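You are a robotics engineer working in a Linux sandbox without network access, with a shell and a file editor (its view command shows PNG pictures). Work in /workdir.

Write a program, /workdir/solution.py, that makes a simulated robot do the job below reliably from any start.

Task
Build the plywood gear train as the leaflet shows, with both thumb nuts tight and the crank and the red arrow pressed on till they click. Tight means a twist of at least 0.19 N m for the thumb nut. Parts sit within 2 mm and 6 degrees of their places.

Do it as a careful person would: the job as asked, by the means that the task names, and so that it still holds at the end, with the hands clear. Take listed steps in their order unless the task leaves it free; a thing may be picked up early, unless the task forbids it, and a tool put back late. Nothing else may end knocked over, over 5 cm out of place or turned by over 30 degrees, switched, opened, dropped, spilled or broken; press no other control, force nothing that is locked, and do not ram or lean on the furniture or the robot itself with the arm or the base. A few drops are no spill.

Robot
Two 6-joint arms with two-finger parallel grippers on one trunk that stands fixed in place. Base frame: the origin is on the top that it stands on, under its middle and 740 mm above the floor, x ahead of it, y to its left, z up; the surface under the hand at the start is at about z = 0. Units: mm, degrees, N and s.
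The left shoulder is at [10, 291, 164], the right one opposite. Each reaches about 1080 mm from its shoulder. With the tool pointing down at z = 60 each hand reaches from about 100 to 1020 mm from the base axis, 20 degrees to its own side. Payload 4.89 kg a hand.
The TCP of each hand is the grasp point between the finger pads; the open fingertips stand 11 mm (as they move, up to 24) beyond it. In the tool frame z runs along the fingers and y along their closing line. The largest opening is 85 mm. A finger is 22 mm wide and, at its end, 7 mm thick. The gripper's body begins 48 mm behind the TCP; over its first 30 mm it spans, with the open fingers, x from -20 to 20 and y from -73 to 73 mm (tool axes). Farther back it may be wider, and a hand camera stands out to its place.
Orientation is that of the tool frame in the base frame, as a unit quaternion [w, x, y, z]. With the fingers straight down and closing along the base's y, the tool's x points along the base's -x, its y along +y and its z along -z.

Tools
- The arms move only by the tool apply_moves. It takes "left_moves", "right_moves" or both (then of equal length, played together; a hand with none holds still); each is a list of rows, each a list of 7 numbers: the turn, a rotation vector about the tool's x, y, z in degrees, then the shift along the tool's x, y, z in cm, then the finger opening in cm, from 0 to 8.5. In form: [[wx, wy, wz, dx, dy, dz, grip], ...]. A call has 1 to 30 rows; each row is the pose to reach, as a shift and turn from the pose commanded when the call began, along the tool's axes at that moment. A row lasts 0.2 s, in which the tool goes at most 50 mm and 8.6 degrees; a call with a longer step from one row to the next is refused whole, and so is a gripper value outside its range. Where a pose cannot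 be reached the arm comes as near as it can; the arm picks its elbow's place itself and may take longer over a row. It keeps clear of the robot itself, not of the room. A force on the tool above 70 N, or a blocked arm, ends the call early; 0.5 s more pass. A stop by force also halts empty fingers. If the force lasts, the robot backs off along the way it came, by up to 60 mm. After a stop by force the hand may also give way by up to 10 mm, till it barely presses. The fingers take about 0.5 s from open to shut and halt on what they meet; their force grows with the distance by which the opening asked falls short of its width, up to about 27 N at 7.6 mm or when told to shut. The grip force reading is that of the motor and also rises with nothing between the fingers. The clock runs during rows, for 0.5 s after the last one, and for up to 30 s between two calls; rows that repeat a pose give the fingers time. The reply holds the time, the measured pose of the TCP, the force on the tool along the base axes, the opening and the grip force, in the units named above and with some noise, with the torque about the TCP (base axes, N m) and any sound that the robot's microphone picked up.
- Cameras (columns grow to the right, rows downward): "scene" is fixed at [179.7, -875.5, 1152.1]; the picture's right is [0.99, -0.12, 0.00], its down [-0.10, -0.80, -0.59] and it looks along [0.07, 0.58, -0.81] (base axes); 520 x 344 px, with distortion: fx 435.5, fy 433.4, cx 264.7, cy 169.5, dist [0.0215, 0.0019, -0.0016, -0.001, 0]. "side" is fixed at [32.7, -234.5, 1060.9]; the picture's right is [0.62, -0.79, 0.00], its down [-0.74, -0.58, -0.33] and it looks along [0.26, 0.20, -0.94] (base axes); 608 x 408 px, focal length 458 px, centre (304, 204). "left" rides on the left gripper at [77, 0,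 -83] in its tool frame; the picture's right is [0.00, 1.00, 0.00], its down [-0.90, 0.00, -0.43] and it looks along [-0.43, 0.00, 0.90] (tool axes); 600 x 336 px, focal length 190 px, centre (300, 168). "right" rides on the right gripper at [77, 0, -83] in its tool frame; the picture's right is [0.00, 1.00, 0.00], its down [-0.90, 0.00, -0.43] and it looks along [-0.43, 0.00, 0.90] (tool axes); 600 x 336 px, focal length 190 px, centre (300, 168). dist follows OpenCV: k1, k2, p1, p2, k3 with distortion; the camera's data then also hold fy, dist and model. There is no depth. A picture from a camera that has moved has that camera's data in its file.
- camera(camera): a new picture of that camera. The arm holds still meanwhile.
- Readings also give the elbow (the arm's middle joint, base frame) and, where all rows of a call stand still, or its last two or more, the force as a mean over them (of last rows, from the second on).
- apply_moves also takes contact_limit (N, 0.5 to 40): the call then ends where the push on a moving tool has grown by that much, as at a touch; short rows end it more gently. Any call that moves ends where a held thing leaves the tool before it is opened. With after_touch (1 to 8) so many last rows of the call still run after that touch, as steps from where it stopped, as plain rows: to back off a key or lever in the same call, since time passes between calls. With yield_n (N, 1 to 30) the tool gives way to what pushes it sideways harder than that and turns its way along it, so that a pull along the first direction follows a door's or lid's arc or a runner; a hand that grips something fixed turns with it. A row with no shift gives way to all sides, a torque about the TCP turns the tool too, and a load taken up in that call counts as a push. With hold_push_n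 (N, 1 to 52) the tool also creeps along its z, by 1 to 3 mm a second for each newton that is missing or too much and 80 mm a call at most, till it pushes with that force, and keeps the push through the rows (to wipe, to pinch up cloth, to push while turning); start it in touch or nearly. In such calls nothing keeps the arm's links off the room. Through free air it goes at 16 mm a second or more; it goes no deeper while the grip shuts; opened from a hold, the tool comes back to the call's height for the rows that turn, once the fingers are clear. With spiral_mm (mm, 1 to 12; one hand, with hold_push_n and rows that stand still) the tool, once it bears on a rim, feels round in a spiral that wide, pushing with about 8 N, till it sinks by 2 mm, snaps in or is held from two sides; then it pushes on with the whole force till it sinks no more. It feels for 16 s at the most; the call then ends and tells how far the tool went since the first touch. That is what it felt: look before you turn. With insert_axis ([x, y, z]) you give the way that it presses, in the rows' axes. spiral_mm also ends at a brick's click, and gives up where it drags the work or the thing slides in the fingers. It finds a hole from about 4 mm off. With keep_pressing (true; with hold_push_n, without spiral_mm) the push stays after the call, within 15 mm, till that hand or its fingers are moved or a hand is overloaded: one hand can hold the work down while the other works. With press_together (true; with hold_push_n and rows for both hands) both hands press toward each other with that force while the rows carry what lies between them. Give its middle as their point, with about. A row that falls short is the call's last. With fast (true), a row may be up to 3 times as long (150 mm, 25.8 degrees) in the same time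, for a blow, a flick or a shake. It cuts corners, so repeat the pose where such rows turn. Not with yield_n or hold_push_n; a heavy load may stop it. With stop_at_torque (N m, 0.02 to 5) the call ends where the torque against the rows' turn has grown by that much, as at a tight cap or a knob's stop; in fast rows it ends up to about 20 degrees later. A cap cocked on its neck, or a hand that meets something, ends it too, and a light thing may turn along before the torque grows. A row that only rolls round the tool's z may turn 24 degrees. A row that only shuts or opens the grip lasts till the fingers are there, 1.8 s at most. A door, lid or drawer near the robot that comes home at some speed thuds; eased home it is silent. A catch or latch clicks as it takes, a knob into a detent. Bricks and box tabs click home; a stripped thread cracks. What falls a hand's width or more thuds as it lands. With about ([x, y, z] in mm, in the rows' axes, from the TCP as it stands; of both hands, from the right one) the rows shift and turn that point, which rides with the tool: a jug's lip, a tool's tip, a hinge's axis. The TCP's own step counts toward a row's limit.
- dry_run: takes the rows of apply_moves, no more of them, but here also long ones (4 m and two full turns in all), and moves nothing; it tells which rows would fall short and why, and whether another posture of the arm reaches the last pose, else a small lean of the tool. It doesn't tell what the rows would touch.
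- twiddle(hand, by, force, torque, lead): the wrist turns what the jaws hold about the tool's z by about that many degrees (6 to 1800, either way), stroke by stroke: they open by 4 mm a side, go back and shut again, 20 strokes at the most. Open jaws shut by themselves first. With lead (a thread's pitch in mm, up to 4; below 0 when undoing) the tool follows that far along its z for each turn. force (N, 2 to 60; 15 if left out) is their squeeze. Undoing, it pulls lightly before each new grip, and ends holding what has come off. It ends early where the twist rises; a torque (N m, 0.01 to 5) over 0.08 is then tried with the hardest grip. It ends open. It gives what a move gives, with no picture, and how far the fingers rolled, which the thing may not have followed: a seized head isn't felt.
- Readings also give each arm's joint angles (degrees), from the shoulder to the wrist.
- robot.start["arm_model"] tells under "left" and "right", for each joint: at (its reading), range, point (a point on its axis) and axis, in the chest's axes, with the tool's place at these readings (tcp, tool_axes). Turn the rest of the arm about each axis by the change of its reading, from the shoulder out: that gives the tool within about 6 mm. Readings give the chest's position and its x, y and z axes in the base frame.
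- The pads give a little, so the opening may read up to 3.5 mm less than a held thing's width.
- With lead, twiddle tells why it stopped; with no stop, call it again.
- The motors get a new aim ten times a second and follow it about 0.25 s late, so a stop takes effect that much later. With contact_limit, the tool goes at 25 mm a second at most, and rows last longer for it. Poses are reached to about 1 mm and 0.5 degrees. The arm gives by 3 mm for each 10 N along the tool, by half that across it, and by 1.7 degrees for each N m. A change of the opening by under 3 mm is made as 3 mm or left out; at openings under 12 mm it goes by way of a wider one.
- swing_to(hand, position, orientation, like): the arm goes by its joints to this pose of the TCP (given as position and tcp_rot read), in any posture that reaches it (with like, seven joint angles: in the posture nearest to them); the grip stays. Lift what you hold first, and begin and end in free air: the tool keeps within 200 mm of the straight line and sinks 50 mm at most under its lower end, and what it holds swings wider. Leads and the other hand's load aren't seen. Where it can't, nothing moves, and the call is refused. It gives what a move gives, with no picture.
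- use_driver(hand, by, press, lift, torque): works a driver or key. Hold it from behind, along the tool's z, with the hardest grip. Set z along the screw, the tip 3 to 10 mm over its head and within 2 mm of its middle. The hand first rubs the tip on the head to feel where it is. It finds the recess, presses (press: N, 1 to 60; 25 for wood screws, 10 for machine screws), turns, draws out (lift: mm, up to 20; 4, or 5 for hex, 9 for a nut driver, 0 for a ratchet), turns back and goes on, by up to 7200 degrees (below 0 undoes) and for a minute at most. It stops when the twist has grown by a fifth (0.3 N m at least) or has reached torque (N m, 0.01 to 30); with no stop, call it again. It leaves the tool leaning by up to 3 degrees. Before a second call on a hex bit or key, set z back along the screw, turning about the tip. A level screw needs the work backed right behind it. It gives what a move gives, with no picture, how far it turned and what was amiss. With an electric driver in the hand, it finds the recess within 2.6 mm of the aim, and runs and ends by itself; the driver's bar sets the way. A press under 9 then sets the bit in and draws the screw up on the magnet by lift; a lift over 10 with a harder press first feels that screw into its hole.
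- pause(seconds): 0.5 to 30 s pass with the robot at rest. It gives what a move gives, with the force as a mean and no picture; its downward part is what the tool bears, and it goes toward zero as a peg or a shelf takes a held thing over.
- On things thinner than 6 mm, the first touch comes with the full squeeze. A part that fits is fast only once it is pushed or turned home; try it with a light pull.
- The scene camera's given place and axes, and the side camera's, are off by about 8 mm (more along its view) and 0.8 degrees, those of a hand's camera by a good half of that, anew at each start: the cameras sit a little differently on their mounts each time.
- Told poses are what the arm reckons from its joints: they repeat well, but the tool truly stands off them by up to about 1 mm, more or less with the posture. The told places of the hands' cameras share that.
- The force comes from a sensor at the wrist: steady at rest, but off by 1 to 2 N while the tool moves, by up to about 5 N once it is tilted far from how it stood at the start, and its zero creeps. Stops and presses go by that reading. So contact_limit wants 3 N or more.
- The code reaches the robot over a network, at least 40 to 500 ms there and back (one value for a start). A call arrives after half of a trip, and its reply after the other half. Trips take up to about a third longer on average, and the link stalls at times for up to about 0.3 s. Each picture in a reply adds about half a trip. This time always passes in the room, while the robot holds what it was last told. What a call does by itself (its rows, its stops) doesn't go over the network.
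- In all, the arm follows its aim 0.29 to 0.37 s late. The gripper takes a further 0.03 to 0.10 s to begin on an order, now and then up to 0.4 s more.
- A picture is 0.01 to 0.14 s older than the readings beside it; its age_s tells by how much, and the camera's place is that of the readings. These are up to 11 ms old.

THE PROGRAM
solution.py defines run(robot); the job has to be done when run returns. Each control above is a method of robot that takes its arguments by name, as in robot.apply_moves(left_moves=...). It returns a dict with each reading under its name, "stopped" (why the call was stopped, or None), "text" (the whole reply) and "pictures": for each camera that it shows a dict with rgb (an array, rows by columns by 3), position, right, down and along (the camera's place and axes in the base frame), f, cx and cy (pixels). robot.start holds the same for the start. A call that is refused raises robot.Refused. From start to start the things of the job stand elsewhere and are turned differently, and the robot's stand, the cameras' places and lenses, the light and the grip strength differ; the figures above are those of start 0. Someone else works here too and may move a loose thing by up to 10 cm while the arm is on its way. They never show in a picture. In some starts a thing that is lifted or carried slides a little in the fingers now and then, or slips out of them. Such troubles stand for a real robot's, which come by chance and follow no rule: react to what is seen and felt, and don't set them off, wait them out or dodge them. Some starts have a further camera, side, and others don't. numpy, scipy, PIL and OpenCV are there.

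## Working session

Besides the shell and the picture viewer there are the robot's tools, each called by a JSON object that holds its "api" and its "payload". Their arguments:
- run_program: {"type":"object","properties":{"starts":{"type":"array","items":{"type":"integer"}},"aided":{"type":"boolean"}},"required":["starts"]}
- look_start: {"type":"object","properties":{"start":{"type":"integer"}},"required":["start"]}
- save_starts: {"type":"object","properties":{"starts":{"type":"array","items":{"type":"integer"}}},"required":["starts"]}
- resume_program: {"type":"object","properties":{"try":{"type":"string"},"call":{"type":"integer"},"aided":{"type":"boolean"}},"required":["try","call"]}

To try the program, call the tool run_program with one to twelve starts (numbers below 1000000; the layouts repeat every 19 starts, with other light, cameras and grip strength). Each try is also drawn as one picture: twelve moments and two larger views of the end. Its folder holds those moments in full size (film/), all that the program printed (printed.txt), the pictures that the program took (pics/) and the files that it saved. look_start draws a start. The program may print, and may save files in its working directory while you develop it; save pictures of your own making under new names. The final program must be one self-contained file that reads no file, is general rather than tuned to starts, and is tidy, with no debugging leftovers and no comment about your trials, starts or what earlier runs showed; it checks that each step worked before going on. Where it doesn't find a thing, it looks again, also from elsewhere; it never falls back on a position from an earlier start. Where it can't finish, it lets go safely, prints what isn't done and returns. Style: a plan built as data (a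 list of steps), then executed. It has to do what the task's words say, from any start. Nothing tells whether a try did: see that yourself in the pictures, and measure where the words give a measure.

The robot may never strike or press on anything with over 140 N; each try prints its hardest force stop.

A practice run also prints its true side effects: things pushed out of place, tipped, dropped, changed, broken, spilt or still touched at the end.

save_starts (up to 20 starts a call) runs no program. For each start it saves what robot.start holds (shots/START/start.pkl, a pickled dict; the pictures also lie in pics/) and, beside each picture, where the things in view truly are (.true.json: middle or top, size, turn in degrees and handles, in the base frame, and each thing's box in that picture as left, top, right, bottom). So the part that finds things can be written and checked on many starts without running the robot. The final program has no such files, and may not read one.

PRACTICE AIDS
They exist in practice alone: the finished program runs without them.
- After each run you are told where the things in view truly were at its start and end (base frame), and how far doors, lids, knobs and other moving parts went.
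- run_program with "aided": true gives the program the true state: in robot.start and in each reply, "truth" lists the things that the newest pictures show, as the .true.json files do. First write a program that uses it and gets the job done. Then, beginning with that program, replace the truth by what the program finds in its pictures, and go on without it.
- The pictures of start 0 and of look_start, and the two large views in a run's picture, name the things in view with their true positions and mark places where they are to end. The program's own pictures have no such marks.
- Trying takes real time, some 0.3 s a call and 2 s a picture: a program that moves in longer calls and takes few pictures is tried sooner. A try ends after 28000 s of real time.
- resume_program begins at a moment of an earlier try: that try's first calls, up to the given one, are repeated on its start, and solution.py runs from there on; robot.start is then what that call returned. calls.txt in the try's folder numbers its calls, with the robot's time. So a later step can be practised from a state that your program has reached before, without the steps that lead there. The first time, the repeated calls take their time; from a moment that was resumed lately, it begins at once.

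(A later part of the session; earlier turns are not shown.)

```bash
cd /workdir && cat src/d_vision2.py src/e_rig.py
```

```text
# ----------------------------------------------------------------------------
# Searching: colour tells where to look, and many poses are tried there.
# ----------------------------------------------------------------------------

TABLE = (90, 560, -700, 760)        # where things are looked for: x and y from and to
PLAIN = 0.62                        # how sure a find is that needs no rival
SUPPORTS = {GEAR_BOARD: BOARD_TOP, BRIDGE_BOARD: BOARD_TOP, BASE: PLATE_TOP}


def rotations(vectors):
    return Rotation.from_rotvec(vectors, degrees=True).as_matrix()


class Search:
    """A search in some pictures, among things that are already known."""

    def __init__(self, views, known):
        self.views = views
        self.known = []
        self.solids = []
        self.open = {view: view.open_pixels([]) for view in views}
        self.random = np.random.default_rng(0)
        for thing in known:
            self.add(thing)

    def add(self, thing):
        """What a known thing covers in the pictures is left out from now on; boards are searched on."""
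        self.known.append(thing)
        if thing.kind not in (GEAR_BOARD, BRIDGE_BOARD):
            self.solids += thing.solids()
            for view, solid in itertools.product(self.views, thing.solids()):
                corners = apply(inverse(view.camera) @ solid.pose, solid.corners(1.0))
                if corners[:, 2].max() > 30:
                    corners[:, 2] = np.maximum(corners[:, 2], 30)
                    cv2.fillConvexPoly(self.open[view], cv2.convexHull(view.pixels(corners).round().astype("i4")), 0)

    def floor(self, kind, points):
        """The height at which the kind would rest at the points."""
        heights = np.zeros(points.shape[:-1])
        for thing in self.known:
            if thing.kind in SUPPORTS:
                local = np.abs((points[..., :2] - thing.pose[:2, 3]) @ thing.pose[:2, :2])
                top = CRADLE_TOP if (kind, thing.kind) == (BRIDGE, BRIDGE_BOARD) else SUPPORTS[thing.kind]
                heights[(local < thing.kind.shape.solids[0].half[:2] - 2.5).all(-1)] = top
        return heights

    def resting(self, kind, turns, anchors, places):
        """Poses with these turns, with the anchor points over these places, let down onto the table."""
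        poses = np.tile(np.eye(4), (len(turns), 1, 1))
        poses[:, :3, :3] = turns
        poses[:, :2, 3] = places - (turns @ anchors[..., None])[:, :2, 0]
        if not kind.yaws:
            hull = kind.hull @ turns.transpose(0, 2, 1) + poses[:, None, :3, 3]
            poses[:, 2, 3] = (self.floor(kind, hull) - hull[..., 2]).max(1)
        return poses

    def seeds(self, kind, area):
        """Places in the area with a patch of the kind's colour, the likeliest first."""
        colour, size = kind.colour, kind.patch_size
        step = max(2.5, size / 12)
        grid = np.dstack(np.meshgrid(np.arange(*area[:2], step), np.arange(*area[2:], step), 0.0))
        grid[..., 2] = self.floor(kind, grid) + kind.patch_height
        total, weight = 0, 0.02
        for view in self.views:
            pixels = view.project(grid)
            seen = sample(self.open[view], pixels) * (250 / np.linalg.norm(grid - view.camera[:3, 3], axis=2)) ** 3
            total, weight = total + seen * sample(view.paint(colour), pixels), weight + seen
        middle, around = (cv2.GaussianBlur(total / weight, (0, 0), k * size / step) for k in (0.4, 1.2))
        response = middle - around
        peaks = (response > 0.07) & (response >= cv2.dilate(response, np.ones((1 + int(2 * size / step),) * 2)))
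        peaks &= response > 0.25 * response.max()
        return grid[peaks][np.argsort(-response[peaks])][:10]

    def best_views(self, kind, place, count):
        """The views that show most of the kind at that place."""
        ring = place + np.column_stack([circle(0.7 * kind.radius, corners=12), np.zeros(12)])
        worth = {view: sample(self.open[view], view.project(ring)[None]).mean() ** 2
                 / (norm(view.camera[:3, 3] - place) + kind.radius) for view in self.views}
        ranked = sorted(self.views, key=worth.get, reverse=True)[:count]
        return [view for view in ranked if worth[view] > 0.4 * worth[ranked[0]]]

    def scores(self, kind, poses, views):
        """How much of the right colours and edges each pose covers."""
        shape, total = kind.shape, np.zeros(len(poses))
        for view in views:
            local = inverse(view.camera) @ poses
            turns, origins = local[:, :3, :3].transpose(0, 2, 1), local[:, None, :3, 3]
            eyes = -(origins @ local[:, :3, :3])[:, 0]
            for colour, spots in shape.spots.items():
                pixels = view.pixels(spots[:, :3] @ turns + origins)
                worth = (sample(view.paint(colour), pixels) - 0.4) * sample(self.open[view], pixels)
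                area = np.maximum(cosines(eyes, spots[:, :3], spots[:, 3:6]), 0) * spots[:, 6]
                total += 2 * (worth * area).sum(1) / spots[:, 6].sum() / len(shape.spots)
            points, along, lengths = shape.outline(eyes, 1 + len(shape.edges) // 130 * 2)
            points = points @ turns + origins
            pixels = view.pixels(points)
            along = (view.pixels(points + along @ turns) - pixels) * points[..., 2:] / view.f
            sector = np.round(np.arctan2(along[..., 1], along[..., 0]) * 8 / np.pi).astype(int) % 8
            column, row = np.moveaxis(np.clip(pixels + 0.5, 0, view.size - 1).astype(int), 2, 0)
            worth = (view.edge_maps()[sector, row, column] - 0.3) * sample(self.open[view], pixels)
            total += 2 * (worth * lengths * np.linalg.norm(along, axis=2)).sum(1) / shape.edges[:, 12].sum()
        return total / len(views)

    def climb(self, kind, turns, seed, views, tilting, keep=10, brood=20):
        """Starts from each turn at the seed and improves the best poses by trial. Returns them, the best first."""
        anchor, size = kind.patch.mean(0), kind.patch_size
        anchors = anchor + (self.random.choice(kind.patch, len(turns)) - anchor) * self.random.random((len(turns), 1))
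        poses = self.resting(kind, turns, anchors, seed[:2])
        poses = poses[np.argsort(-self.scores(kind, poses, views))[:keep]]
        for scale in (1, 0.8, 0.6, 0.4, 0.3, 0.2, 0.12, 0.07):
            young = np.repeat(poses, brood, 0)
            steps = self.random.normal(0, scale, (len(young), 5)) * (np.arange(len(young)) % brood > 0)[:, None]
            turns = rotations(steps[:, 2:] * (tilting, tilting, 1) * min(13, 700 / kind.radius)) @ young[:, :3, :3]
            places = (young[:, :3, :3] @ anchor + young[:, :3, 3])[:, :2] + steps[:, :2] * (2 + 0.2 * size)
            young = self.resting(kind, turns, anchor, places)
            scores = self.scores(kind, young, views).reshape(-1, brood)
            poses = young[scores.argmax(1) + brood * np.arange(len(scores))]
        return poses[np.argsort(-scores.max(1))]

    def likeness(self, kind, pose, views):
        """From 0 to 1: whether enough of the kind in that pose is in sight and has the right colours."""
        facing, seen, agreeing = 1e-6, 1e-6, 0
        for view, (colour, spots) in itertools.product(views, kind.shape.spots.items()):
            eye = apply(inverse(pose), view.camera[:3, 3])
            area = np.maximum(cosines(eye[None], spots[:, :3], spots[:, 3:6]), 0) * spots[:, 6]
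            pixels = view.project(apply(pose, spots[:, :3]))[None]
            in_sight = area * sample(self.open[view], pixels)
            facing, seen = facing + area.sum(), seen + in_sight.sum()
            agreeing += (in_sight * sample(view.paint(colour), pixels)).sum()
        return ramp(seen / facing, 0.1, 0.5) * ramp(agreeing / seen, 0.15, 0.45)

    def polish(self, kind, pose, views):
        """Fits a pose to the edges, level if it is nearly so. Returns it and how sure it is."""
        widths = (8, 5, 3, 2, 1.5, 1, 1) if kind.radius > 100 else (2.5, 2, 1.5, 1, 1)
        if off_level(pose) > 4:
            pose, support = fit(kind, pose, views, self.solids, LYING, widths)
        if off_level(pose) <= 4:
            level = turn(aligning(pose[:3, 2], Z * np.sign(pose[2, 2]))) @ pose
            pose = self.resting(kind, level[None, :3, :3], kind.middle, apply(pose, kind.middle)[:2])[0]
            pose, support = fit(kind, pose, views, self.solids, FLAT, widths)
        return pose, (support + 0.3 * self.scores(kind, pose[None], views)[0]) * self.likeness(kind, pose, views)

    def spun(self, kind, pose, views):
        """The pose turned about its axis to where it fits best."""
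        if kind is LEAFLET or not kind.period:
            return pose
        spins = pose @ np.array([turn(angle * Z) for angle in np.arange(0, kind.period, 2.0)])
        return spins[self.scores(kind, spins, views).argmax()]

    def examine(self, kind, seed):
        """The pose that fits best at the seed, and how sure it is."""
        large = kind.radius > 100
        views = self.best_views(kind, seed, 4 if large else 3)
        if not views:
            return None, 0.0
        upright = rotations(np.outer(np.linspace(*kind.yaws or (0, 360), 900 if large else 180), Z))
        starts = [(upright, False)]
        if not kind.yaws:
            starts.append((Rotation.random(700, self.random).as_matrix(), True))
            if not kind.reversible:
                starts.append((upright @ rotations([180, 0, 0]), False))
        found = []
        for turns, tilting in starts:
            poses = self.climb(kind, turns, seed, views, tilting, keep=12 if tilting else 6)
            for pose in poses[:3 if tilting or large else 1]:
                pose, sure = self.polish(kind, self.spun(kind, pose, views), views)
                found.append((pose, sure - 0.03 * (off_level(pose) > 4)))
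        return max(found, key=lambda result: result[1])

    def find(self, kind, area=TABLE):
        """The likeliest thing of the kind in the area, or None, and how sure that is."""
        best, surest = None, 0.0
        for seed in self.seeds(kind, area):
            pose, sure = self.examine(kind, seed)
            if sure > surest and not (kind.yaws and self.floor(kind, pose[None, :3, 3]).any()):
                best, surest = Thing(kind, pose), sure
            if sure > PLAIN and kind.radius < 100:
                break
        return best, surest


# ----------------------------------------------------------------------------
# Moving the arms among the known things.
# ----------------------------------------------------------------------------

CRUISE = 125.0      # on longer ways, all of the hand and its load stays above this
NO_LOAD = np.zeros((0, 4))
MAST = [box(-110, 75, -48, 48, 0, 110), box(-300, 25, -25, 25, 100, 1000)]


class Trouble(Exception):
    """Something did not go as planned."""


def straight(start, goal, step=4.0):
    """Poses on the straight way from one pose to another, without the first."""
    way, twist = goal[:3, 3] - start[:3, 3], turn_of(inverse(start) @ goal)
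    count = max(1, math.ceil(max(norm(way) / step, norm(twist) / 2.5)))
    return np.array([shift(way * k / count) @ start @ turn(twist * k / count) for k in range(1, count + 1)])


def spaced(start, poses, stride):
    """As few of the poses as make rows of at most that stride."""
    rows, last, previous = [], start, None
    for pose in poses:
        step = inverse(last) @ pose
        if previous is not None and (norm(step[:3, 3]) > stride or norm(turn_of(step)) > 8.2):
            rows.append(previous)
            last = previous
        previous = pose
    return rows + [previous]


class Rig:
    """The robot, and what is known of the table."""

    def __init__(self, robot):
        self.robot = robot
        self.arms = [Arm(name, robot.start) for name in ("left", "right")]
        self.things = []
        self.walls = []
        self.snaps = 0

    def other(self, arm):
        return self.arms[arm is self.arms[0]]

    def solids(self, *but):
        feet = [cylinder(70, 0, 235, *arm.root[:2]) for arm in self.arms]
        return MAST + feet + self.walls + [solid for thing in self.things if thing not in but for solid in thing.solids()]

    def call(self, control, **arguments):
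        try:
            reply = getattr(self.robot, control)(**arguments)
        except self.robot.Refused as refusal:
            raise Trouble(f"the robot refused a move: {refusal}")
        self.snaps += any(sound in str(reply.get("heard")) for sound in ("snap", "click"))
        for arm in self.arms:
            arm.read(reply)
            if arm.load and arm.opening < arm.load.kind.width - 6:
                part, arm.load, arm.aim = arm.load, None, arm.pose
                part.pose = shift(*arm.pose[:2, 3], 0)
                raise Trouble(f"the {part.kind.name} slipped out of the fingers")
        return reply

    def play(self, arm, poses, **options):
        """One row for each pose. Rows count from the arm's last aim, which its readings only scatter round."""
        for first in range(0, len(poses), 30):
            goals = np.array(poses[first:first + 30])
            rows = [[*map(float, turn_of(step)), *map(float, step[:3, 3] / 10), arm.grip / 10]
                    for step in inverse(arm.aim) @ goals]
            reply = self.call("apply_moves", **{arm.name + "_moves": rows}, **options)
            aim = goals[-1]
            if reply["stopped"]:
                line = np.vstack([straight(a, b, 0.1) for a, b in zip([arm.aim, *goals], goals)])
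                aim = line[np.linalg.norm(line[:, :3, 3] - arm.pose[:3, 3], axis=1).argmin()]
            miss = inverse(aim) @ arm.pose
            lost = "hold_push_n" in options or norm(miss[:3, 3]) > 2.5 or norm(turn_of(miss)) > 2
            trust = 1 if lost else 0.4 if options else 0.15
            arm.aim = rigid(aim @ nudge(trust * np.r_[miss[:3, 3], turn_of(miss)]))
            arm.caution += 4 * ("robot's body" in reply["text"])
            if reply["stopped"]:
                break
        return reply

    def follow(self, arm, poses, stride=44.0):
        """Moves through free air. Returns whether the hand got to the last pose."""
        reply = self.play(arm, spaced(arm.aim, poses, stride))
        if reply["stopped"]:
            raise Trouble(f"the {arm.name} hand met something on its way")
        miss = inverse(arm.pose) @ poses[-1]
        return norm(miss[:3, 3]) < 8 and norm(turn_of(miss)) < 3

    def glide(self, arm, goal, stride=25.0):
        if not self.follow(arm, straight(arm.aim, goal), stride):
            raise Trouble(f"the {arm.name} hand did not arrive")

    def feel(self, arm, goal, limit, via=None):
        """Goes slowly toward the goal. Returns whether it met something on the way."""
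        corners = [arm.aim, goal] if via is None else [arm.aim, via, goal]
        poses = np.vstack([straight(a, b, 3.2) for a, b in zip(corners, corners[1:])])
        return bool(self.play(arm, poses, contact_limit=limit)["stopped"])

    def set_grip(self, arm, opening):
        arm.grip = float(np.clip(opening, 0, OPEN))
        self.play(arm, [arm.aim])

    def gaps(self, arm, poses, opening, solids, load=NO_LOAD, daring=0):
        """For each pose, the room around the hand and its load; below zero where the arm can't take it."""
        gaps = solid_gaps(placed(poses, np.vstack([hand_balls(opening), load])), solids)
        return np.where(arm.reaches(poses, load, self.other(arm).balls(), solids, daring), gaps, -1000.0)

    def routes(self, arm, goal, load):
        """Ways to the goal, the shortest first: straight; up, over and down; by the arm's front, turning there."""
        ends = np.array([arm.pose, goal])
        start, end = arm.wrist_coordinates(ends)
        hanging = np.vstack([hand_balls(arm.opening)[:56], load])[:, :3]
        lowest = min(apply(pose, hanging)[:, 2].min() for pose in ends)
        cruise = CRUISE + TOOL_LENGTH + np.linalg.norm(hanging, axis=1)[hanging[:, 2] > 0].max()
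        if lowest > CRUISE or norm(goal[:2, 3] - arm.pose[:2, 3]) < 90:
            yield self.sweep(arm, [start, end], False)
        for detour, rise, curved in itertools.product((False, True), (0, 60, 130, 210), (False, True)):
            height = max(start[2], end[2], cruise) + rise
            above = [np.r_[place[:2], height, place[3:]] for place in (start, end)]
            turning = [np.r_[arm.front[:2], place[2:]] for place in above if detour]
            yield self.sweep(arm, [start, above[0], *turning, above[1], end], curved)

    @staticmethod
    def sweep(arm, corners, curved):
        """Tool poses along wrist coordinates; a curved way keeps its distance from the arm's foot."""
        way = []
        for a, b in zip(corners, corners[1:]):
            share = np.linspace(0, 1, 2 + int(norm(b[:3] - a[:3]) / 11 + np.abs(b[3:] - a[3:]).sum() / 2))[1:, None]
            leg = a + (b - a) * share
            if curved:
                p, q = (complex(*(place[:2] - arm.root[:2])) for place in (a, b))
                arc = p * (q / p) ** share[:, 0]
                leg[:, :2] = arm.root[:2] + np.column_stack([arc.real, arc.imag])
            way.append(leg)
        return arm.poses_at(np.vstack(way))

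    def route(self, arm, goal):
        """A clear way to the goal, or None."""
        load = np.pad(apply(arm.hold, arm.load.kind.hull), ((0, 0), (0, 1))) if arm.load else NO_LOAD
        solids = self.solids(arm.load)
        here, there = self.gaps(arm, np.array([arm.pose, goal]), arm.opening, solids, load)
        if there < 0:
            return None
        for way in self.routes(arm, goal, load):
            gaps = self.gaps(arm, way, arm.opening, solids, load)
            gone, left = (np.linalg.norm(way[:, :3, 3] - pose[:3, 3], axis=1) for pose in (arm.pose, goal))
            needed = np.minimum(15, np.minimum(np.where(gone < 130, here, 15), np.where(left < 130, there, 15)) - 1)
            if (gaps >= needed).all() and gaps[-1] >= 0:
                return way
        return None

    def go(self, arm, goal):
        """Travels to the goal if there is a clear way. Returns whether the hand got there."""
        for _ in range(3):
            way = self.route(arm, goal)
            if way is None:
                break
            if self.follow(arm, way):
                return True
        return False

    def travel(self, arm, goal):
        if not self.go(arm, goal):
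            raise Trouble(f"there is no clear way for the {arm.name} hand")
```

```bash
cd /workdir && cat src/f_bench.py src/g_grasps.py
```

```text
# ----------------------------------------------------------------------------
# Finding the things on the table and keeping track of them.
# ----------------------------------------------------------------------------

KIT = (BRIDGE, OUTPUT_GEAR, DOUBLE_GEAR, DOUBLE_GEAR, PINION, ARROW, CRANK,
       NUT, NUT, SLEEVE, SLEEVE, SHORT_SPACER, TALL_SPACER)
FOUND = 0.3         # how sure a find has to be
STILL_THERE = 0.33  # the share of the base's edges that has to be where it is expected
CLOSE = 190.0       # how far the camera is from a thing that it studies
LEANS = (0, 10, -10, 20, -20, 30, -30)
STEEP_LAST = (-20, -10, 0, 10, 20, 30)


def around(place, reach):
    return place[0] - reach, place[0] + reach, place[1] - reach, place[1] + reach


def room_walls(left, leaflet):
    """The wall on the left, and the one behind the leaflet with its window sill."""
    return [box(-500, 900, left, left + 50, 0, 1500), box(leaflet.pose[0, 3] + 150, 1000, -1200, 1200, 0, 1500)]


def read_square(gear, views, solids):
    """A gear looks alike from tooth to tooth; its square tells which tooth is which. Returns its pose."""
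    spins = [gear.pose @ turn(spin * Z) for spin in range(0, 180, TOOTH[gear.kind])]
    up = shift(0, 0, gear.kind.height - SQUARE.height)
    supports = [fit(SQUARE, pose @ up, views, solids, (0.5, 0.5, 0.3, 0.01, 0.01, 0.01), (1.5, 1, 0.7))[1] for pose in spins]
    return spins[int(np.argmax(supports))]


class Bench(Rig):
    """The robot with its eyes."""

    def __init__(self, robot):
        super().__init__(robot)
        self.base = None
        self.left = self.arms[0].root[1] + 170
        self.fitted = {}

    def picture(self, arm):
        self.call("pause", seconds=0.5)
        return View(self.robot.camera(camera=arm.name)["pictures"][arm.name], arm, self.other(arm))

    def park(self, arm):
        if norm(arm.pose[:3, 3] - arm.home[:3, 3]) > 10:
            self.travel(arm, arm.home)

    def look_at(self, arm, target, distance, swing=0, leans=LEANS, slack=180):
        """A picture of the target with the camera swung round the hand by about that much, or None."""
        side = arm.facing + swing
        options = sorted(itertools.product(leans, range(-slack, slack + 1, 30)),
                         key=lambda option: leans.index(option[0]) + abs(option[1]) / 45)
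        poses = np.array([pointing_down((0, 0, 0), side + more, lean) for lean, more in options])
        poses[:, :3, 3] = target - (poses @ arm.mount @ np.r_[unit((0, -0.2, 1)) * distance, 1])[:, :3]
        for pose in poses[self.gaps(arm, poses, arm.opening, self.solids(arm.load)) > 15][:12]:
            if self.go(arm, pose):
                return self.picture(arm)
        return None

    def overview(self, x):
        """A picture from high up by each hand."""
        waiting = list(self.arms)
        for arm in self.arms * 2:
            if arm in waiting and self.go(arm, pointing_down((x, arm.front[1], 340), 180)):
                waiting.remove(arm)
        return [self.picture(arm) for arm in self.arms]

    def find_base(self):
        """Finds the base, the leaflet behind it and the wall on the left."""
        for arm in self.arms:
            self.glide(arm, shift(0, 0, max(0, 340 - arm.pose[2, 3])) @ arm.pose, 44)
        self.walls = [box(400, 800, -900, 900, 0, 280)]
        views = []
        for x in (330, 400, 260):
            views += self.overview(x)
            for view in views[:2]:
                view.arm.cast = colour_cast(view)
            search = Search(views, [])
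            self.base, sure = search.find(BASE)
            if sure > 0.4:
                search.add(self.base)
                leaflet, sure = search.find(LEAFLET, (400, 640, -400, 500))
                if sure > 0.4:
                    self.things = [self.base, leaflet]
                    self.left = left_edge(views) or self.left
                    self.walls = room_walls(self.left, leaflet)
                    self.arms[0].home[1, 3] = min(self.arms[0].home[1, 3], self.left - 210)
                    return views
        raise Trouble("the base and the leaflet are not to be seen")

    def scan(self, arm, distance=280):
        """Pictures of the arm's half of the table."""
        self.park(self.other(arm))
        places = ((210, 160), (400, 160), (400, 330), (400, 500), (210, 500), (210, 330))
        views = [self.look_at(arm, (x, self.left - 690 + y * arm.side, 10), distance,
                              -90 * arm.side - arm.facing, (10, 0, 20, -10)) for x, y in places]
        return [view for view in views if view]

    def circle_base(self, arm, distance):
        """Pictures of the base from four sides."""
        self.park(self.other(arm))
        views = [self.look_at(arm, self.base.pose[:3, 3] + PLATE_TOP * Z, distance, side * arm.side - arm.facing, slack=30)
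                 for side in (90, 180, 270, 0)]
        return [view for view in views if view]

    def survey(self):
        """Finds how the cameras sit on the hands, and where everything is."""
        for distance in (230, 200, 260):
            far, close, views = self.find_base(), [], []
            for arm in self.arms:
                close += self.circle_base(arm, distance)
                views += self.scan(arm)
            self.base.pose, support = calibrate(self.arms, self.base.pose, close, far[-2:])
            if support > 0.3:
                return self.take_stock(far + close + views)
        raise Trouble("the cameras show the base too poorly")

    def take_stock(self, views):
        """Finds the boards, and the parts that are not yet fitted."""
        self.things = [thing for thing in self.things if thing.kind in (BASE, LEAFLET)] + list(self.fitted.values())
        search = Search(views, self.things)
        wanted = sorted((BRIDGE_BOARD, GEAR_BOARD), key=lambda kind: -search.find(kind)[1]) + list(KIT)
        for part in self.fitted.values():
            wanted.remove(part.kind)
        for kind in wanted:
            thing, sure = search.find(kind)
            if sure > FOUND:
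                search.add(thing)
                self.things.append(thing)
        self.turn_cradle()

    def turn_cradle(self):
        """The bridge plate lies on the side of its board that has the cradle."""
        for board, bridge in itertools.product(self.loose(BRIDGE_BOARD), self.loose(BRIDGE)):
            if apply(inverse(board.pose), bridge.middle)[1] < 0:
                board.pose = board.pose @ turn(180 * Z)

    def loose(self, kind):
        return [thing for thing in self.things if thing.kind is kind and thing not in self.fitted.values()]

    def others(self, thing):
        return [other for other in self.things if other is not thing and other not in (arm.load for arm in self.arms)]

    def spot(self, thing, views, reach):
        """Looks for the thing in the pictures, that far round its place. Returns whether it is there."""
        search = Search(views, self.others(thing))
        pose, sure = search.polish(thing.kind, thing.pose, views)
        if sure < PLAIN:
            found, surer = search.find(thing.kind, around(thing.middle, reach))
            if surer > sure + 0.03:
                pose, sure = found.pose, surer
        if sure > FOUND:
            thing.pose = pose
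        return sure > FOUND

    def nearest_arm(self, place):
        return self.arms[bool(place[1] < 0)]

    def study(self, thing):
        """Looks closely at a loose thing, and all round if it is gone. Returns the pictures that show it."""
        views, swings = [], [120, 120, 0]
        distance, swing = CLOSE, 0
        for _ in range(7):
            before = thing.middle
            arm = self.nearest_arm(before)
            self.park(self.other(arm))
            view = self.look_at(arm, before, distance + thing.kind.radius / 2, swing)
            views += [view] if view else []
            found = bool(view) and self.spot(thing, views, 140)
            if found and distance == CLOSE and norm(thing.middle - before) < 30:
                return [view, *self.walk_round(arm, thing, view)]
            if not found and not swings:
                break
            distance, swing = (CLOSE, 0) if found else (300, swings.pop())
        self.things.remove(thing)
        raise Trouble(f"the {thing.kind.name} is no longer where it was")

    def walk_round(self, arm, thing, first):
        """Closer looks from other sides, at a thing that lies askew or has a square or a collar to be read."""
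        kind, tilted = thing.kind, off_level(thing.pose) > 4
        if not tilted and kind not in (*TOOTH, NUT):
            return []
        target = apply(thing.pose, (kind.height - 8) * Z) if kind in TOOTH and not tilted else thing.middle
        views = [self.look_at(arm, target, 120, swing, STEEP_LAST) for swing in (0, 70, 70)]
        views = [view for view in views if view]
        solids = self.solids(thing)
        starts = [thing.pose, thing.pose @ about(kind.middle, 180 * X)][:1 + (kind is NUT)]
        fits = [fit(kind, start, [first, *views], solids, FREE if tilted else FLAT, (2, 1.5, 1, 1)) for start in starts]
        thing.pose, _ = max(fits, key=lambda result: result[1])
        if kind in TOOTH and views:
            thing.pose = read_square(thing, [first, *views], solids)
        return views

    def hunt(self, kind):
        """The loose things of the kind; where none is known, the whole table is searched again."""
        for distance in (280, 220):
            if not self.loose(kind):
                self.take_stock([view for arm in self.arms for view in self.scan(arm, distance)])
        if not self.loose(kind):
            raise Trouble(f"no {kind.name} is to be seen")
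        return self.loose(kind)

    def refit_base(self, view):
        """Fits the base anew and moves the parts on it along. Returns how well it fits."""
        hiding = [*self.fitted.values(), *filter(None, [view.arm.load])]
        solids = [solid for thing in hiding for solid in thing.solids()]
        level = flat(*self.base.pose[:2, 3], 0, yaw_of(self.base.pose))
        pose, support = fit(BASE, level, [view], solids, FLAT, (5, 3, 2, 1.5, 1, 1))
        if support > STILL_THERE:
            self.move_base(pose)
        return support

    def find_base_again(self, arm):
        """Looks for the base from higher up."""
        views = [self.look_at(arm, self.base.middle, 330, swing) for swing in (0, 90)]
        known = [thing for thing in self.others(self.base) if thing not in self.fitted.values()]
        base, sure = Search([view for view in views if view], known).find(BASE, around(self.base.middle, 160))
        if sure < FOUND:
            raise Trouble("the base is not where it was")
        self.move_base(base.pose)

    def move_base(self, pose):
        change = pose @ inverse(self.base.pose)
        for thing in (self.base, *self.fitted.values()):
            thing.pose = rigid(change @ thing.pose)


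# ----------------------------------------------------------------------------
# Choosing a grasp that serves both where a part lies and where it is to go.
# ----------------------------------------------------------------------------

APPROACH = 90.0     # a hand stops this far before a part, to look
SPARE = 1.4         # the least room for the fingertips
GOOD_GRASP = 1.1    # a part with no grasp of this worth is first set down elsewhere
RELEASE = 10.0      # the fingers open by this much to let go
DROPS = (0.0, 3.0)  # how far above the table a part may be let go


@functools.cache
def grasps(kind):
    """Tool poses in the kind's frame in which the pads bear on it, how well they do, and a number
    that those of one direction share. They are sorted by that number, the best first."""
    tip, (low, high) = tip_reach(kind.width), kind.zone
    axis = np.outer(np.linspace(low, high, 60), Z)
    levels = [(low + high) / 2] if high - low < 20 else np.arange(low + 10, high - 5, 10)
    tools, worth, groups = [], [], []
    for pitch, level, depth, aside in itertools.product(range(-180, 180, 10), levels,
                                                        (1, 2, 3, 4.5, 6, 9, 13), range(-9, 10, 3)):
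        tool = pointing_down(level * Z, 90, pitch) @ shift(aside, 0, depth - tip)
        x, _, z = apply(inverse(tool), axis).T
        bearing = ((np.abs(x) < 10.2) & (z < tip - 1.2) & (z > tip - 36)).mean() * (high - low)
        if bearing > 2.5:
            tools.append(tool)
            worth.append(min(bearing, 22) / min(high - low, 22) + depth / 100 - abs(aside) / 40)
            groups.append(pitch)
    found = []
    for closing in kind.closings:
        turned = turn(closing * Z) @ np.array(tools)
        free = solid_gaps(placed(turned, hand_balls(kind.width + 4)), kind.shape.solids, table=False) > 0.9
        found.append((turned[free], np.array(worth)[free], np.array(groups)[free] + 360 * closing))
    tools, worth, groups = map(np.concatenate, zip(*found))
    order = np.lexsort((-worth, groups))
    return tools[order], worth[order], groups[order]


def settling_turns(kind, tilt):
    """Turns with that tilt from which the kind falls upright when it is let go."""
    volumes = [solid.half.prod() for solid in kind.shape.solids]
    hull = kind.hull - np.average([solid.pose[:3, 3] for solid in kind.shape.solids], 0, volumes)
    turns = []
    for way in range(0, 360 if tilt else 1, 45):
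        heights = [-apply(turn(angle * toward(way)), hull)[:, 2].min() for angle in (tilt + 5, tilt + 6)]
        if not tilt or heights[1] > heights[0]:
            turns += [turn(yaw * Z) @ turn(tilt * toward(way)) for yaw in range(0, 360, 30 if tilt else 15)]
    turns += [pose @ turn(180 * X) for pose in turns if kind.reversible]
    return np.reshape(turns, (-1, 4, 4))[:, :3, :3]


def lean_of(tools):
    return np.degrees(np.arccos(np.clip(-tools[..., 2, 2], -1, 1)))


def backed(tools, distance, upward=False):
    """The tool poses drawn back: straight up, or between that and their own axes."""
    tools = tools.copy()
    tools[..., :3, 3] += distance * (Z if upward else unit(Z - tools[..., :3, 2]))
    return tools


@dataclass
class Move:
    """A way to take a part and a pose to bring it to."""
    arm: Arm
    grasp: np.ndarray
    opening: float
    goal: np.ndarray
    worth: float
    direct: bool = False    # whether the goal is the part's seat


class Planner(Bench):
    """Works out how to take parts, and where to set them down between two grasps."""

    def __init__(self, robot):
        super().__init__(robot)
        self.daring = 0         # how much nearer than usual a hand may come to its own arm
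        self.failed = []        # tool poses in which a grasp did not work

    def room(self, arm, tools, shut, opening, solids, own=(), upward=False):
        """How much room the hand has on its way to each pose and as it shuts there; 0 if too little."""
        room = np.where(lean_of(tools) < 72, 6.0, 0)
        stages = [(0, shut, solids)] + [(back, opening, [*solids, *own]) for back in (0, APPROACH, 6, 16, 30, 55)]
        for back, width, obstacles in stages:
            left = np.flatnonzero(room)
            if len(left):
                poses = backed(tools[left], back, upward)
                if width == opening and back in (0, APPROACH, 30):
                    gaps = self.gaps(arm, poses, width, obstacles, daring=self.daring * (back < APPROACH))
                else:
                    gaps = solid_gaps(placed(poses, hand_balls(width)), obstacles)
                room[left] = np.where(gaps < SPARE, 0, np.minimum(room[left], gaps + 2.5 * (back == 0)))
        return room

    def picks(self, arm, part, opening):
        """Grasps by which the arm can take the part as it lies, and their worth."""
        grasp, worth, groups = grasps(part.kind)
        tools = part.pose @ grasp
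        tips = tools[:, 2, 3] + tools[:, 2, 2] * tip_reach(part.kind.width)
        tips -= np.abs(tools[:, 2, :2]) @ (11, part.kind.width / 2 + 7)
        keep = np.flatnonzero((lean_of(tools) < 72) & (tips > self.floor_under(part) + SPARE))
        rank = np.arange(len(keep)) - np.searchsorted(groups[keep], groups[keep])
        keep = keep[np.isin(rank, (0, 1, 3, 7))]
        for tool in self.failed:
            keep = keep[np.abs(tools[keep] - tool).max(1) @ (1, 1, 1, 0.01) > 0.35]
        solids = near(self.solids(part), part.middle, 450)
        room = self.room(arm, tools[keep], part.kind.width, opening, solids, part.solids(), self.on_base(part))
        keep, room = keep[room > 0], room[room > 0]
        return grasp[keep], worth[keep] - (lean_of(tools[keep]) / 60) ** 2 + room / 10

    def floor_under(self, part):
        return Search([], self.others(part)).floor(None, part.middle[None])[0]

    def on_base(self, part):
        return self.base.solids()[0].distance(part.middle * (1, 1, 0)) < 0

    def best_pair(self, arm, part, opening, picks, goals, worth):
        """The best of the picks and goals that go together, given the worth of each pair; or None."""
        solids, best = self.solids(part), None
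        order = np.argsort(-worth, axis=None)[:min(3000, np.isfinite(worth).sum())]
        for first in range(0, len(order), 300):
            i, j = np.unravel_index(order[first:first + 300], worth.shape)
            if best and worth[i[0], j[0]] + 0.6 < best.worth + 0.15:
                break
            room = self.room(arm, goals[j] @ picks[i], part.kind.width, part.kind.width + RELEASE, solids, upward=True)
            total = np.where(room > 0, worth[i, j] + room / 10, -np.inf)
            k = total.argmax()
            if room[k] and (not best or total[k] > best.worth):
                best = Move(arm, picks[i[k]], opening, goals[j[k]], total[k])
        return best

    def direct_move(self, arm, part, seat):
        """The best way to bring the part to its seat in one grasp, or None."""
        goals = seat @ part.kind.twins
        for opening in (part.kind.width + 16, part.kind.width + 8):
            picks, worth = self.picks(arm, part, opening)
            if len(picks):
                tools = goals[None, :, :3, :3] @ picks[:, None, :3, :3]
                lean, askew = lean_of(tools), np.abs(tools[..., 1] @ seat[:3, 0])
                worth = np.where(lean < 46, worth[:, None] - (lean / 50) ** 2 - 0.4 * askew, -np.inf)
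                move = self.best_pair(arm, part, opening, picks, goals, worth)
                if move:
                    move.direct = True
                    return move
        return None

    def free_spots(self, arm, part):
        """Level places with room for the part, the handiest first."""
        grid = np.dstack(np.meshgrid(np.arange(200.0, 480, 15), arm.side * np.arange(60.0, 520, 15), 0.0)).reshape(-1, 3)
        search = Search([], self.others(part))
        reach = part.kind.radius
        floors = search.floor(part.kind, grid[:, None] + np.column_stack([circle(reach + 12), np.zeros(24)]))
        grid[:, 2] = floors[:, 0]
        standing = [solid for solid in self.solids(part) if solid.pose[2, 3] + solid.half[2] > BOARD_TOP + 0.1
                    or solid.half[0] < 100]
        room = np.min([solid.distance(grid + 8 * Z) for solid in standing], 0) - reach
        cost = np.linalg.norm((grid - arm.front - 30 * X)[:, :2], axis=1) / 10 - np.minimum(room, 60)
        cost[(np.ptp(floors, axis=1) > 0) | (room < 18)] = np.inf
        spots = []
        for k in np.argsort(cost)[:np.isfinite(cost).sum()]:
            if len(spots) < 5 and all(norm(grid[k] - spot) > 50 for spot in spots):
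                spots.append(grid[k])
        return spots

    def setting_down(self, arm, part, turn_sets):
        """For each set of turns in order: the best way to set the part down in the open in one of them."""
        kind, search, spots = part.kind, Search([], self.others(part)), self.free_spots(arm, part)
        options = [(opening, *self.picks(arm, part, opening)) for opening in (kind.width + 16, kind.width + 8)]
        for turns in turn_sets:
            for drop, (opening, picks, worth), spot in itertools.product(DROPS, options, spots if len(turns) else ()):
                tools = turns[None] @ picks[:, None, :3, :3]
                lean, rolled = lean_of(tools), np.abs(tools[..., 2, 1])
                pairs = np.where((lean < 66) & (rolled < 0.4), worth[:, None] - (lean / 60) ** 2, -np.inf)
                goals = shift(drop * Z) @ search.resting(kind, turns, kind.middle, spot[:2])
                move = self.best_pair(arm, part, opening, picks, goals, pairs)
                if move:
                    yield move
                    break

    def righting_move(self, arm, part):
        """A way to set the part down upright, or so nearly that it settles upright; or None."""
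        return next(self.setting_down(arm, part, (settling_turns(part.kind, tilt) for tilt in (0, 15, 30, 45, 60, 68))), None)

    def clearing_move(self, arm, part):
        """A way to set the part down in the open, as it lies or on its side, so that it can be righted;
        else any way to set it down in the open; or None."""
        lying, first = part.pose, None
        stances = [lying[None], turn(90 * X) @ part.kind.twins][:1 + (not part.kind.period)]
        turns = ((turn(yaw * Z) @ stance)[:, :3, :3] for stance in stances for yaw in range(0, 360, 30))
        for move in self.setting_down(arm, part, turns):
            part.pose, first = move.goal, first or move
            helps = self.righting_move(arm, part)
            part.pose = lying
            if helps:
                return move
        return first

    def best_move(self, part, seat):
        """The best way to bring the part to its seat, or else to a place from where it can be; or None."""
        arm = self.nearest_arm(part.middle)
        direct = self.direct_move(arm, part, seat) or self.direct_move(self.other(arm), part, seat)
        if direct and direct.worth > GOOD_GRASP:
            return direct
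        interim = self.righting_move(arm, part) or self.righting_move(self.other(arm), part)
        if direct and not (interim and interim.worth > direct.worth):
            return direct
        return interim or self.clearing_move(arm, part)

    def choose_move(self, part, seat):
        """The best move. Only where there is none may the hand go closer to its own arm."""
        for daring in (0, 3, 6, 9, 12):
            self.daring = daring
            move = self.best_move(part, seat)
            if move:
                return move
        raise Trouble(f"neither hand can take the {part.kind.name} where it lies")
```

```bash
cd /workdir && cat src/h_skills.py src/i_plan.py
```

```text
# ----------------------------------------------------------------------------
# Taking parts and fitting them.
# ----------------------------------------------------------------------------

TRIES = 7
HOVER = 108.0               # a load stays above this until the base has been seen again
TOUCH = 6.0                 # N
PUSHES = (14, 26, 38, 52)   # N, one after the other till a hub clicks
TIGHT = 0.27                # N m
THREAD = 1.0                # mm a turn
WIGGLES = (1.5, -1.5, 3, -3, 4.5, -4.5, 7, -7)      # turns that are tried where teeth stand on teeth
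IN_HAND = (3, 1, 0.3, 0.3, 1, 3)                    # how far a load may lie off in the fingers,
SLID = (3, 1, 3, 0.5, 8, 3)                         # how far if it has slid,
ON_PIN = (0.4, 0.4, 5, 0.1, 0.1, 5)                 # and how far a part on its pin


@dataclass(eq=False)
class Step:
    """A part and its seat."""
    kind: Kind
    where: str
    x: float                    # along the base
    z: float                    # the height of the part's underside
    entry: float                # the height at which it meets its pin
    driver: float = None        # the axle whose gear it meshes with or sits on
    fasten: object = None       # what is done once it has slid down
    proud: float = 0.0          # how far above its seat it stands till then

    def __str__(self):
        return f"the {self.kind.name} {self.where}"


class Handler(Planner):
    """Takes parts, sees how they lie in the hand, and sets them down."""

    def take(self, part, move, views):
        arm, kind, upward = move.arm, part.kind, self.on_base(part)
        self.park(self.other(arm))
        self.set_grip(arm, move.opening)
        self.travel(arm, backed(part.pose @ move.grasp, APPROACH, upward))
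        view, solids = self.picture(arm), self.solids(part)
        spread = FLAT if off_level(part.pose) < 4 else FREE
        pose, support = fit(kind, part.pose, [view], solids, spread)
        if support < 0.2 or norm(apply(pose, kind.middle) - part.middle) > 3.5:
            raise Trouble(f"the {kind.name} has moved")
        part.pose, _ = fit(kind, pose, [view, view, *views], solids, spread, (1.5, 1, 1))
        tool = part.pose @ move.grasp
        self.feel(arm, tool, TOUCH, backed(tool, APPROACH - 10, upward))
        if norm(arm.pose[:3, 3] - tool[:3, 3]) < 3 and self.close_on(arm, part):
            arm.hold[1, 3] = inverse(move.grasp)[1, 3]
            arm.origin = part.pose
        else:
            self.failed.append(tool)
        self.glide(arm, backed(tool, APPROACH, upward))
        if not arm.load:
            raise Trouble(f"the fingers did not close on the {kind.name} as they should")

    def close_on(self, arm, part):
        """Shuts the fingers. Returns whether they hold the part; if not, they open again."""
        opening = arm.grip
        self.set_grip(arm, 0)
        if -4.5 < arm.opening - part.kind.width < 2.5:
            arm.load, arm.hold = part, inverse(arm.pose) @ part.pose
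        else:
            self.set_grip(arm, opening)
        return arm.load is part

    def see_load(self, view):
        """Finds how the load lies in the hand. Returns how well that fits."""
        arm = view.arm
        kind, expected = arm.load.kind, view.tool @ arm.hold
        axes = view.tool @ shift(apply(arm.hold, kind.middle))
        pose, support = fit(kind, expected, [view], (), IN_HAND, axes=axes)
        slides = [axes @ nudge([x, 0, z, 0, pitch, 0]) @ inverse(axes) @ expected
                  for x, z, pitch in itertools.product((0, -4, 4), (0, 4, 8), (0, -10, 10))]
        slid, better = max((fit(kind, start, [view], (), SLID, (4, 3, 2, 1.5, 1, 1), axes) for start in slides),
                           key=lambda result: result[1])
        if better > support + 0.07:
            pose, support = slid, better
        arm.load.pose, arm.hold = pose, inverse(view.tool) @ pose
        return support

    def release(self, arm):
        part, arm.load = arm.load, None
        part.pose = arm.pose @ arm.hold
        self.set_grip(arm, part.kind.width + RELEASE)

    def rise(self, arm):
        """Draws the hand straight up, also from a push."""
        self.follow(arm, straight(arm.aim, backed(arm.aim, APPROACH, True)), 25)

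    def set_down(self, arm, goal):
        self.travel(arm, backed(goal @ inverse(arm.hold), APPROACH, True))
        self.see_load(self.picture(arm))
        tool = goal @ inverse(arm.hold)
        self.feel(arm, backed(tool, -3, True), 4, backed(tool, APPROACH - 10, True))
        self.release(arm)
        self.rise(arm)

    def fetch(self, kind, seat):
        """Takes a part of the kind so that it can be put on the seat. Returns the move."""
        for _ in range(5):
            part = min(self.hunt(kind), key=lambda thing: norm(thing.middle - seat[:3, 3]))
            views = self.study(part)
            move = self.choose_move(part, seat)
            self.take(part, move, views)
            if move.direct:
                return move
            self.set_down(move.arm, move.goal)
        raise Trouble(f"the {kind.name} can't be taken the right way")

    def recover(self):
        """Gets the hands clear, and puts a load back where it was taken."""
        for arm in self.arms:
            for _ in range(2):
                with contextlib.suppress(Trouble):
                    if arm.pose[2, 3] < 160:
                        self.rise(arm)
                    if arm.load:
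                        self.set_down(arm, arm.origin)
                    break


class Builder(Handler):
    """Fits parts on the base."""

    def gear_on(self, axle):
        return next(part for step, part in self.fitted.items() if step.x == axle and step.kind in GEARS)

    def seat(self, step, driven=True):
        """Where the step's part belongs, turned to suit the gear that drives it."""
        spin = 0.0
        if driven and step.driver is not None:
            spin = yaw_of(self.gear_on(step.driver).pose) - yaw_of(self.base.pose)
            spin = -wrap(spin, 36) * 10 / 18 if step.kind in GEARS else wrap(spin, 90)
        return self.base.pose @ flat(step.x, 0, step.z, spin)

    def over(self, arm, step, twin, z):
        """The tool's pose with the load over its seat at that height."""
        return shift(0, 0, z - step.z) @ self.seat(step) @ twin @ inverse(arm.hold)

    @staticmethod
    def height(kind, pose):
        """How high the underside of an upright part is."""
        return apply(pose, kind.middle)[2] - kind.middle[2]

    def read_shaft(self, gear):
        """Finds how a fitted gear and its square are turned."""
        arm = self.nearest_arm(gear.middle)
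        self.park(self.other(arm))
        top = apply(gear.pose, (gear.kind.height - 8) * Z)
        views = [view for view in (self.look_at(arm, top, 120, swing, STEEP_LAST) for swing in (0, 70, 70)) if view]
        if views and self.refit_base(views[-1]) > STILL_THERE:
            self.refit_spin(gear, views, np.arange(-0.5, 0.5, 0.25) * TOOTH[gear.kind])
            gear.pose = read_square(gear, views, self.solids(gear))

    def refit_spin(self, gear, views, spins=(0,)):
        fits = [fit(gear.kind, gear.pose @ turn(spin * Z), views, self.solids(gear), (0.3, 0.3, 0.3, 0.01, 0.01, 5))
                for spin in spins]
        pose, support = max(fits, key=lambda result: result[1])
        if support > 0.25:
            gear.pose = gear.pose @ turn(wrap(yaw_of(pose) - yaw_of(gear.pose)) * Z)

    def line_up(self, arm, step):
        """Sees how the load, the base and the driving gear stand. Returns whether the base is in its place."""
        view = self.picture(arm)
        if self.see_load(view) < 0.15:
            raise Trouble(f"the {step.kind.name} has turned in the fingers")
        if self.refit_base(view) < STILL_THERE:
            return False
        if step.driver is not None:
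            self.refit_spin(self.gear_on(step.driver), [view])
        return True

    def bring_over(self, arm, step, twin):
        """Brings the load to just above its pin."""
        for _ in range(3):
            self.travel(arm, self.over(arm, step, twin, HOVER))
            if self.line_up(arm, step):
                self.feel(arm, self.over(arm, step, twin, step.entry + 7), 4, self.over(arm, step, twin, HOVER - 3))
                if self.line_up(arm, step):
                    return
                self.rise(arm)
            self.find_base_again(arm)
        raise Trouble("the base is not to be seen well enough")

    def lower(self, arm, step, tool):
        """Slides the load down from that pose of the tool. It feels for the pin where the load bears
        on a rim, and turns a gear a little where it stands on teeth."""
        rest, wiggles, spirals = step.z + step.proud, [0, *WIGGLES], 3
        while True:
            self.feel(arm, backed(tool, rest - 4.5 - self.height(step.kind, tool @ arm.hold), True), TOUCH + 2, tool)
            above = self.height(step.kind, arm.pose @ arm.hold) - rest
            if above < -3.2:
                raise Trouble(f"the {step.kind.name} meets nothing where its seat should be")
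            if above < 1.8:
                return
            if step.kind in GEARS and step.driver is not None and 3.5 < above < 8.5 and len(wiggles) > 1:
                self.feel(arm, backed(arm.aim, 2, True), TOUCH)
                tool = about((arm.aim @ arm.hold)[:3, 3], (wiggles[1] - wiggles.pop(0)) * Z) @ arm.aim
            elif spirals:
                self.play(arm, [arm.aim] * 3, hold_push_n=8, spiral_mm=4, insert_axis=(-arm.pose[2, :3]).tolist())
                tool, spirals = arm.aim, spirals - 1
            else:
                raise Trouble(f"the {step.kind.name} does not go down")

    def find_on_pin(self, step, part, view):
        """Finds a part on its pin. Returns how far above its seat it is."""
        self.refit_base(view)
        kind, seat = part.kind, self.seat(step)
        upright = turn(aligning(part.pose[:3, 2], Z * np.sign(part.pose[2, 2]))) @ part.pose
        starts = [shift(apply(seat, kind.middle + above * Z) - apply(upright, kind.middle)) @ upright
                  for above in (0, 3, 6, 10, 15)]
        pose, support = max((fit(kind, start, [view], self.solids(part), ON_PIN) for start in starts),
                            key=lambda result: result[1])
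        above = self.height(kind, pose) - step.z
        if support < 0.22 or above < -2.2 or norm((apply(pose, kind.middle) - apply(seat, kind.middle))[:2]) > 2:
            self.fitted.pop(step, None)
            raise Trouble(f"the {kind.name} is not on its pin")
        part.pose = pose
        return above

    def slide_on(self, arm, step, twin):
        """Puts the load on its pin, lets go and sees that it is down."""
        part, tool = arm.load, self.over(arm, step, twin, step.entry + 4)
        for _ in range(3):
            self.lower(arm, step, tool)
            if step.driver is not None and step.kind is not ARROW:
                pose = arm.aim @ arm.hold
                spin = wrap(yaw_of(self.seat(step, False) @ twin) - yaw_of(pose))
                self.feel(arm, about(pose[:3, 3], spin * Z) @ backed(arm.aim, 0.3, True), TOUCH)
            self.release(arm)
            if self.find_on_pin(step, part, self.picture(arm)) < step.proud + 2.5:
                self.fitted[step] = part
                return self.rise(arm)
            if not self.close_on(arm, part):
                break
            tool = arm.aim
        raise Trouble(f"the {step.kind.name} does not go down to its seat")

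    def stand_over(self, arm, place, opening, sweep=0):
        """Brings the hand upright above the place, with room to roll by that sweep. Returns its pose at the place."""
        self.set_grip(arm, opening)
        tools = [pointing_down(place, arm.facing + swing) for swing in sorted(range(-180, 180, 15), key=abs)]
        for tool in tools:
            rolled = tool @ np.array([turn(roll * Z) for roll in range(0, sweep + 1, 15)])
            if self.gaps(arm, rolled, opening, self.solids(*self.fitted.values())).min() > 8:
                if self.go(arm, backed(tool, 45, True)):
                    return tool
        raise Trouble(f"the {arm.name} hand has no room over the base")

    def twiddle(self, arm, **arguments):
        """Turns a nut stroke by stroke. Returns whether it got as tight as asked."""
        reply = self.call("twiddle", hand=arm.name, **arguments)
        arm.aim, arm.grip = arm.pose, arm.opening
        if arm.opening < NUT.width - 3:
            raise Trouble("the thumb nut is not between the fingers")
        return "torque asked for" in reply["text"]

    def screw_down(self, arm, step):
        """Runs the nut down its thread till it is tight."""
        nut, reach = self.fitted[step], (tip_reach(NUT.width) + 3) * Z
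        tool = self.stand_over(arm, apply(self.seat(step), reach), NUT.width + 13, 180)
        above = self.find_on_pin(step, nut, self.picture(arm))
        tool[:3, 3] = apply(self.seat(step), reach)
        if self.feel(arm, backed(tool, above, True), TOUCH):
            raise Trouble("the fingers do not go round the thumb nut")
        for _ in range(7):
            left = arm.pose[2, 3] - tool[2, 3]
            if self.twiddle(arm, by=float(np.clip(360 * left / THREAD, 360, 1440)), torque=TIGHT,
                            lead=THREAD if left > 0 else 0.05):
                if self.find_on_pin(step, nut, self.picture(arm)) < 2.5:
                    return self.rise(arm)
                self.twiddle(arm, by=-180, lead=-THREAD)
                self.set_grip(arm, NUT.width + 13)
        raise Trouble("the thumb nut does not get tight")

    def press_home(self, arm, step):
        """Presses the hub with the shut fingertips till it clicks."""
        if not self.snaps:
            tool = self.stand_over(arm, apply(self.seat(step), (ARROW.height + tip_reach(0)) * Z), 0)
            self.feel(arm, backed(tool, -2, True), TOUCH)
            if abs(arm.pose[2, 3] - tool[2, 3] - step.proud) > 3:
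                raise Trouble(f"the fingertips do not meet the {step.kind.name}")
            for push in PUSHES:
                if not self.snaps:
                    self.play(arm, [arm.aim] * 8, hold_push_n=push)
            self.rise(arm)
        if not self.snaps:
            raise Trouble(f"the {step.kind.name} does not click")

    def attempt(self, step, arm):
        if step not in self.fitted:
            if step.fasten is Builder.press_home:
                self.read_shaft(self.gear_on(step.driver))
            seat = self.seat(step)
            move = self.fetch(step.kind, seat)
            arm, twin = move.arm, inverse(seat) @ move.goal
            self.bring_over(arm, step, twin)
            self.snaps = 0
            self.slide_on(arm, step, twin)
        if step.fasten:
            self.park(self.other(arm))
            step.fasten(self, arm, step)

    def carry_out(self, step):
        """Does one step of the plan, trying again where something goes wrong."""
        self.failed = []
        for arm in self.arms:
            arm.caution = CAUTION
        for count in range(TRIES):
            try:
                return self.attempt(step, self.arms[count % 2])
            except Trouble as trouble:
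                print(f"{step}: {trouble}")
                self.recover()
        raise Trouble(f"{step} went wrong {TRIES} times")


# ----------------------------------------------------------------------------
# The plan, in the leaflet's order.
# ----------------------------------------------------------------------------

SCREWED = {"fasten": Builder.screw_down, "proud": 5.8}
PRESSED = {"fasten": Builder.press_home, "proud": 1.2}
PLAN = [
    Step(SHORT_SPACER, "on the third axle", AXLES[2], WASHER_TOP, AXLE_TOPS[2]),
    Step(TALL_SPACER, "on the fourth axle", AXLES[3], WASHER_TOP, AXLE_TOPS[3]),
    Step(PINION, "on the first axle", AXLES[0], WASHER_TOP, AXLE_TOPS[0]),
    Step(DOUBLE_GEAR, "on the second axle", AXLES[1], WASHER_TOP, AXLE_TOPS[1], driver=AXLES[0]),
    Step(DOUBLE_GEAR, "on the third axle", AXLES[2], WASHER_TOP + 9, AXLE_TOPS[2], driver=AXLES[1]),
    Step(OUTPUT_GEAR, "on the fourth axle", AXLES[3], WASHER_TOP + 18, AXLE_TOPS[3], driver=AXLES[2]),
    Step(SLEEVE, "on the first post", POSTS[0], PLATE_TOP, POST_TOP),
    Step(SLEEVE, "on the second post", POSTS[1], PLATE_TOP, POST_TOP),
    Step(BRIDGE, "on the sleeves", 0, BRIDGE_SEAT, SQUARE_TOP),
    Step(NUT, "tight on the first post", POSTS[0], NUT_SEAT, POST_TOP, **SCREWED),
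    Step(NUT, "tight on the second post", POSTS[1], NUT_SEAT, POST_TOP, **SCREWED),
    Step(ARROW, "pressed on the output gear", AXLES[3], SHOULDER, SQUARE_TOP, driver=AXLES[3], **PRESSED),
    Step(CRANK, "pressed on the drive pinion", AXLES[0], SHOULDER, SQUARE_TOP, driver=AXLES[0], **PRESSED),
]


def run(robot):
    builder, to_do = Builder(robot), list(PLAN)
    try:
        builder.survey()
        while to_do:
            builder.carry_out(to_do[0])
            to_do.pop(0)
        print("The gear train is built.")
    except Trouble as trouble:
        print(f"Stopped, because {trouble}. Not done: {'; '.join(map(str, to_do))}.")
    builder.recover()
    for arm in builder.arms:
        with contextlib.suppress(Trouble):
            builder.park(arm)
```

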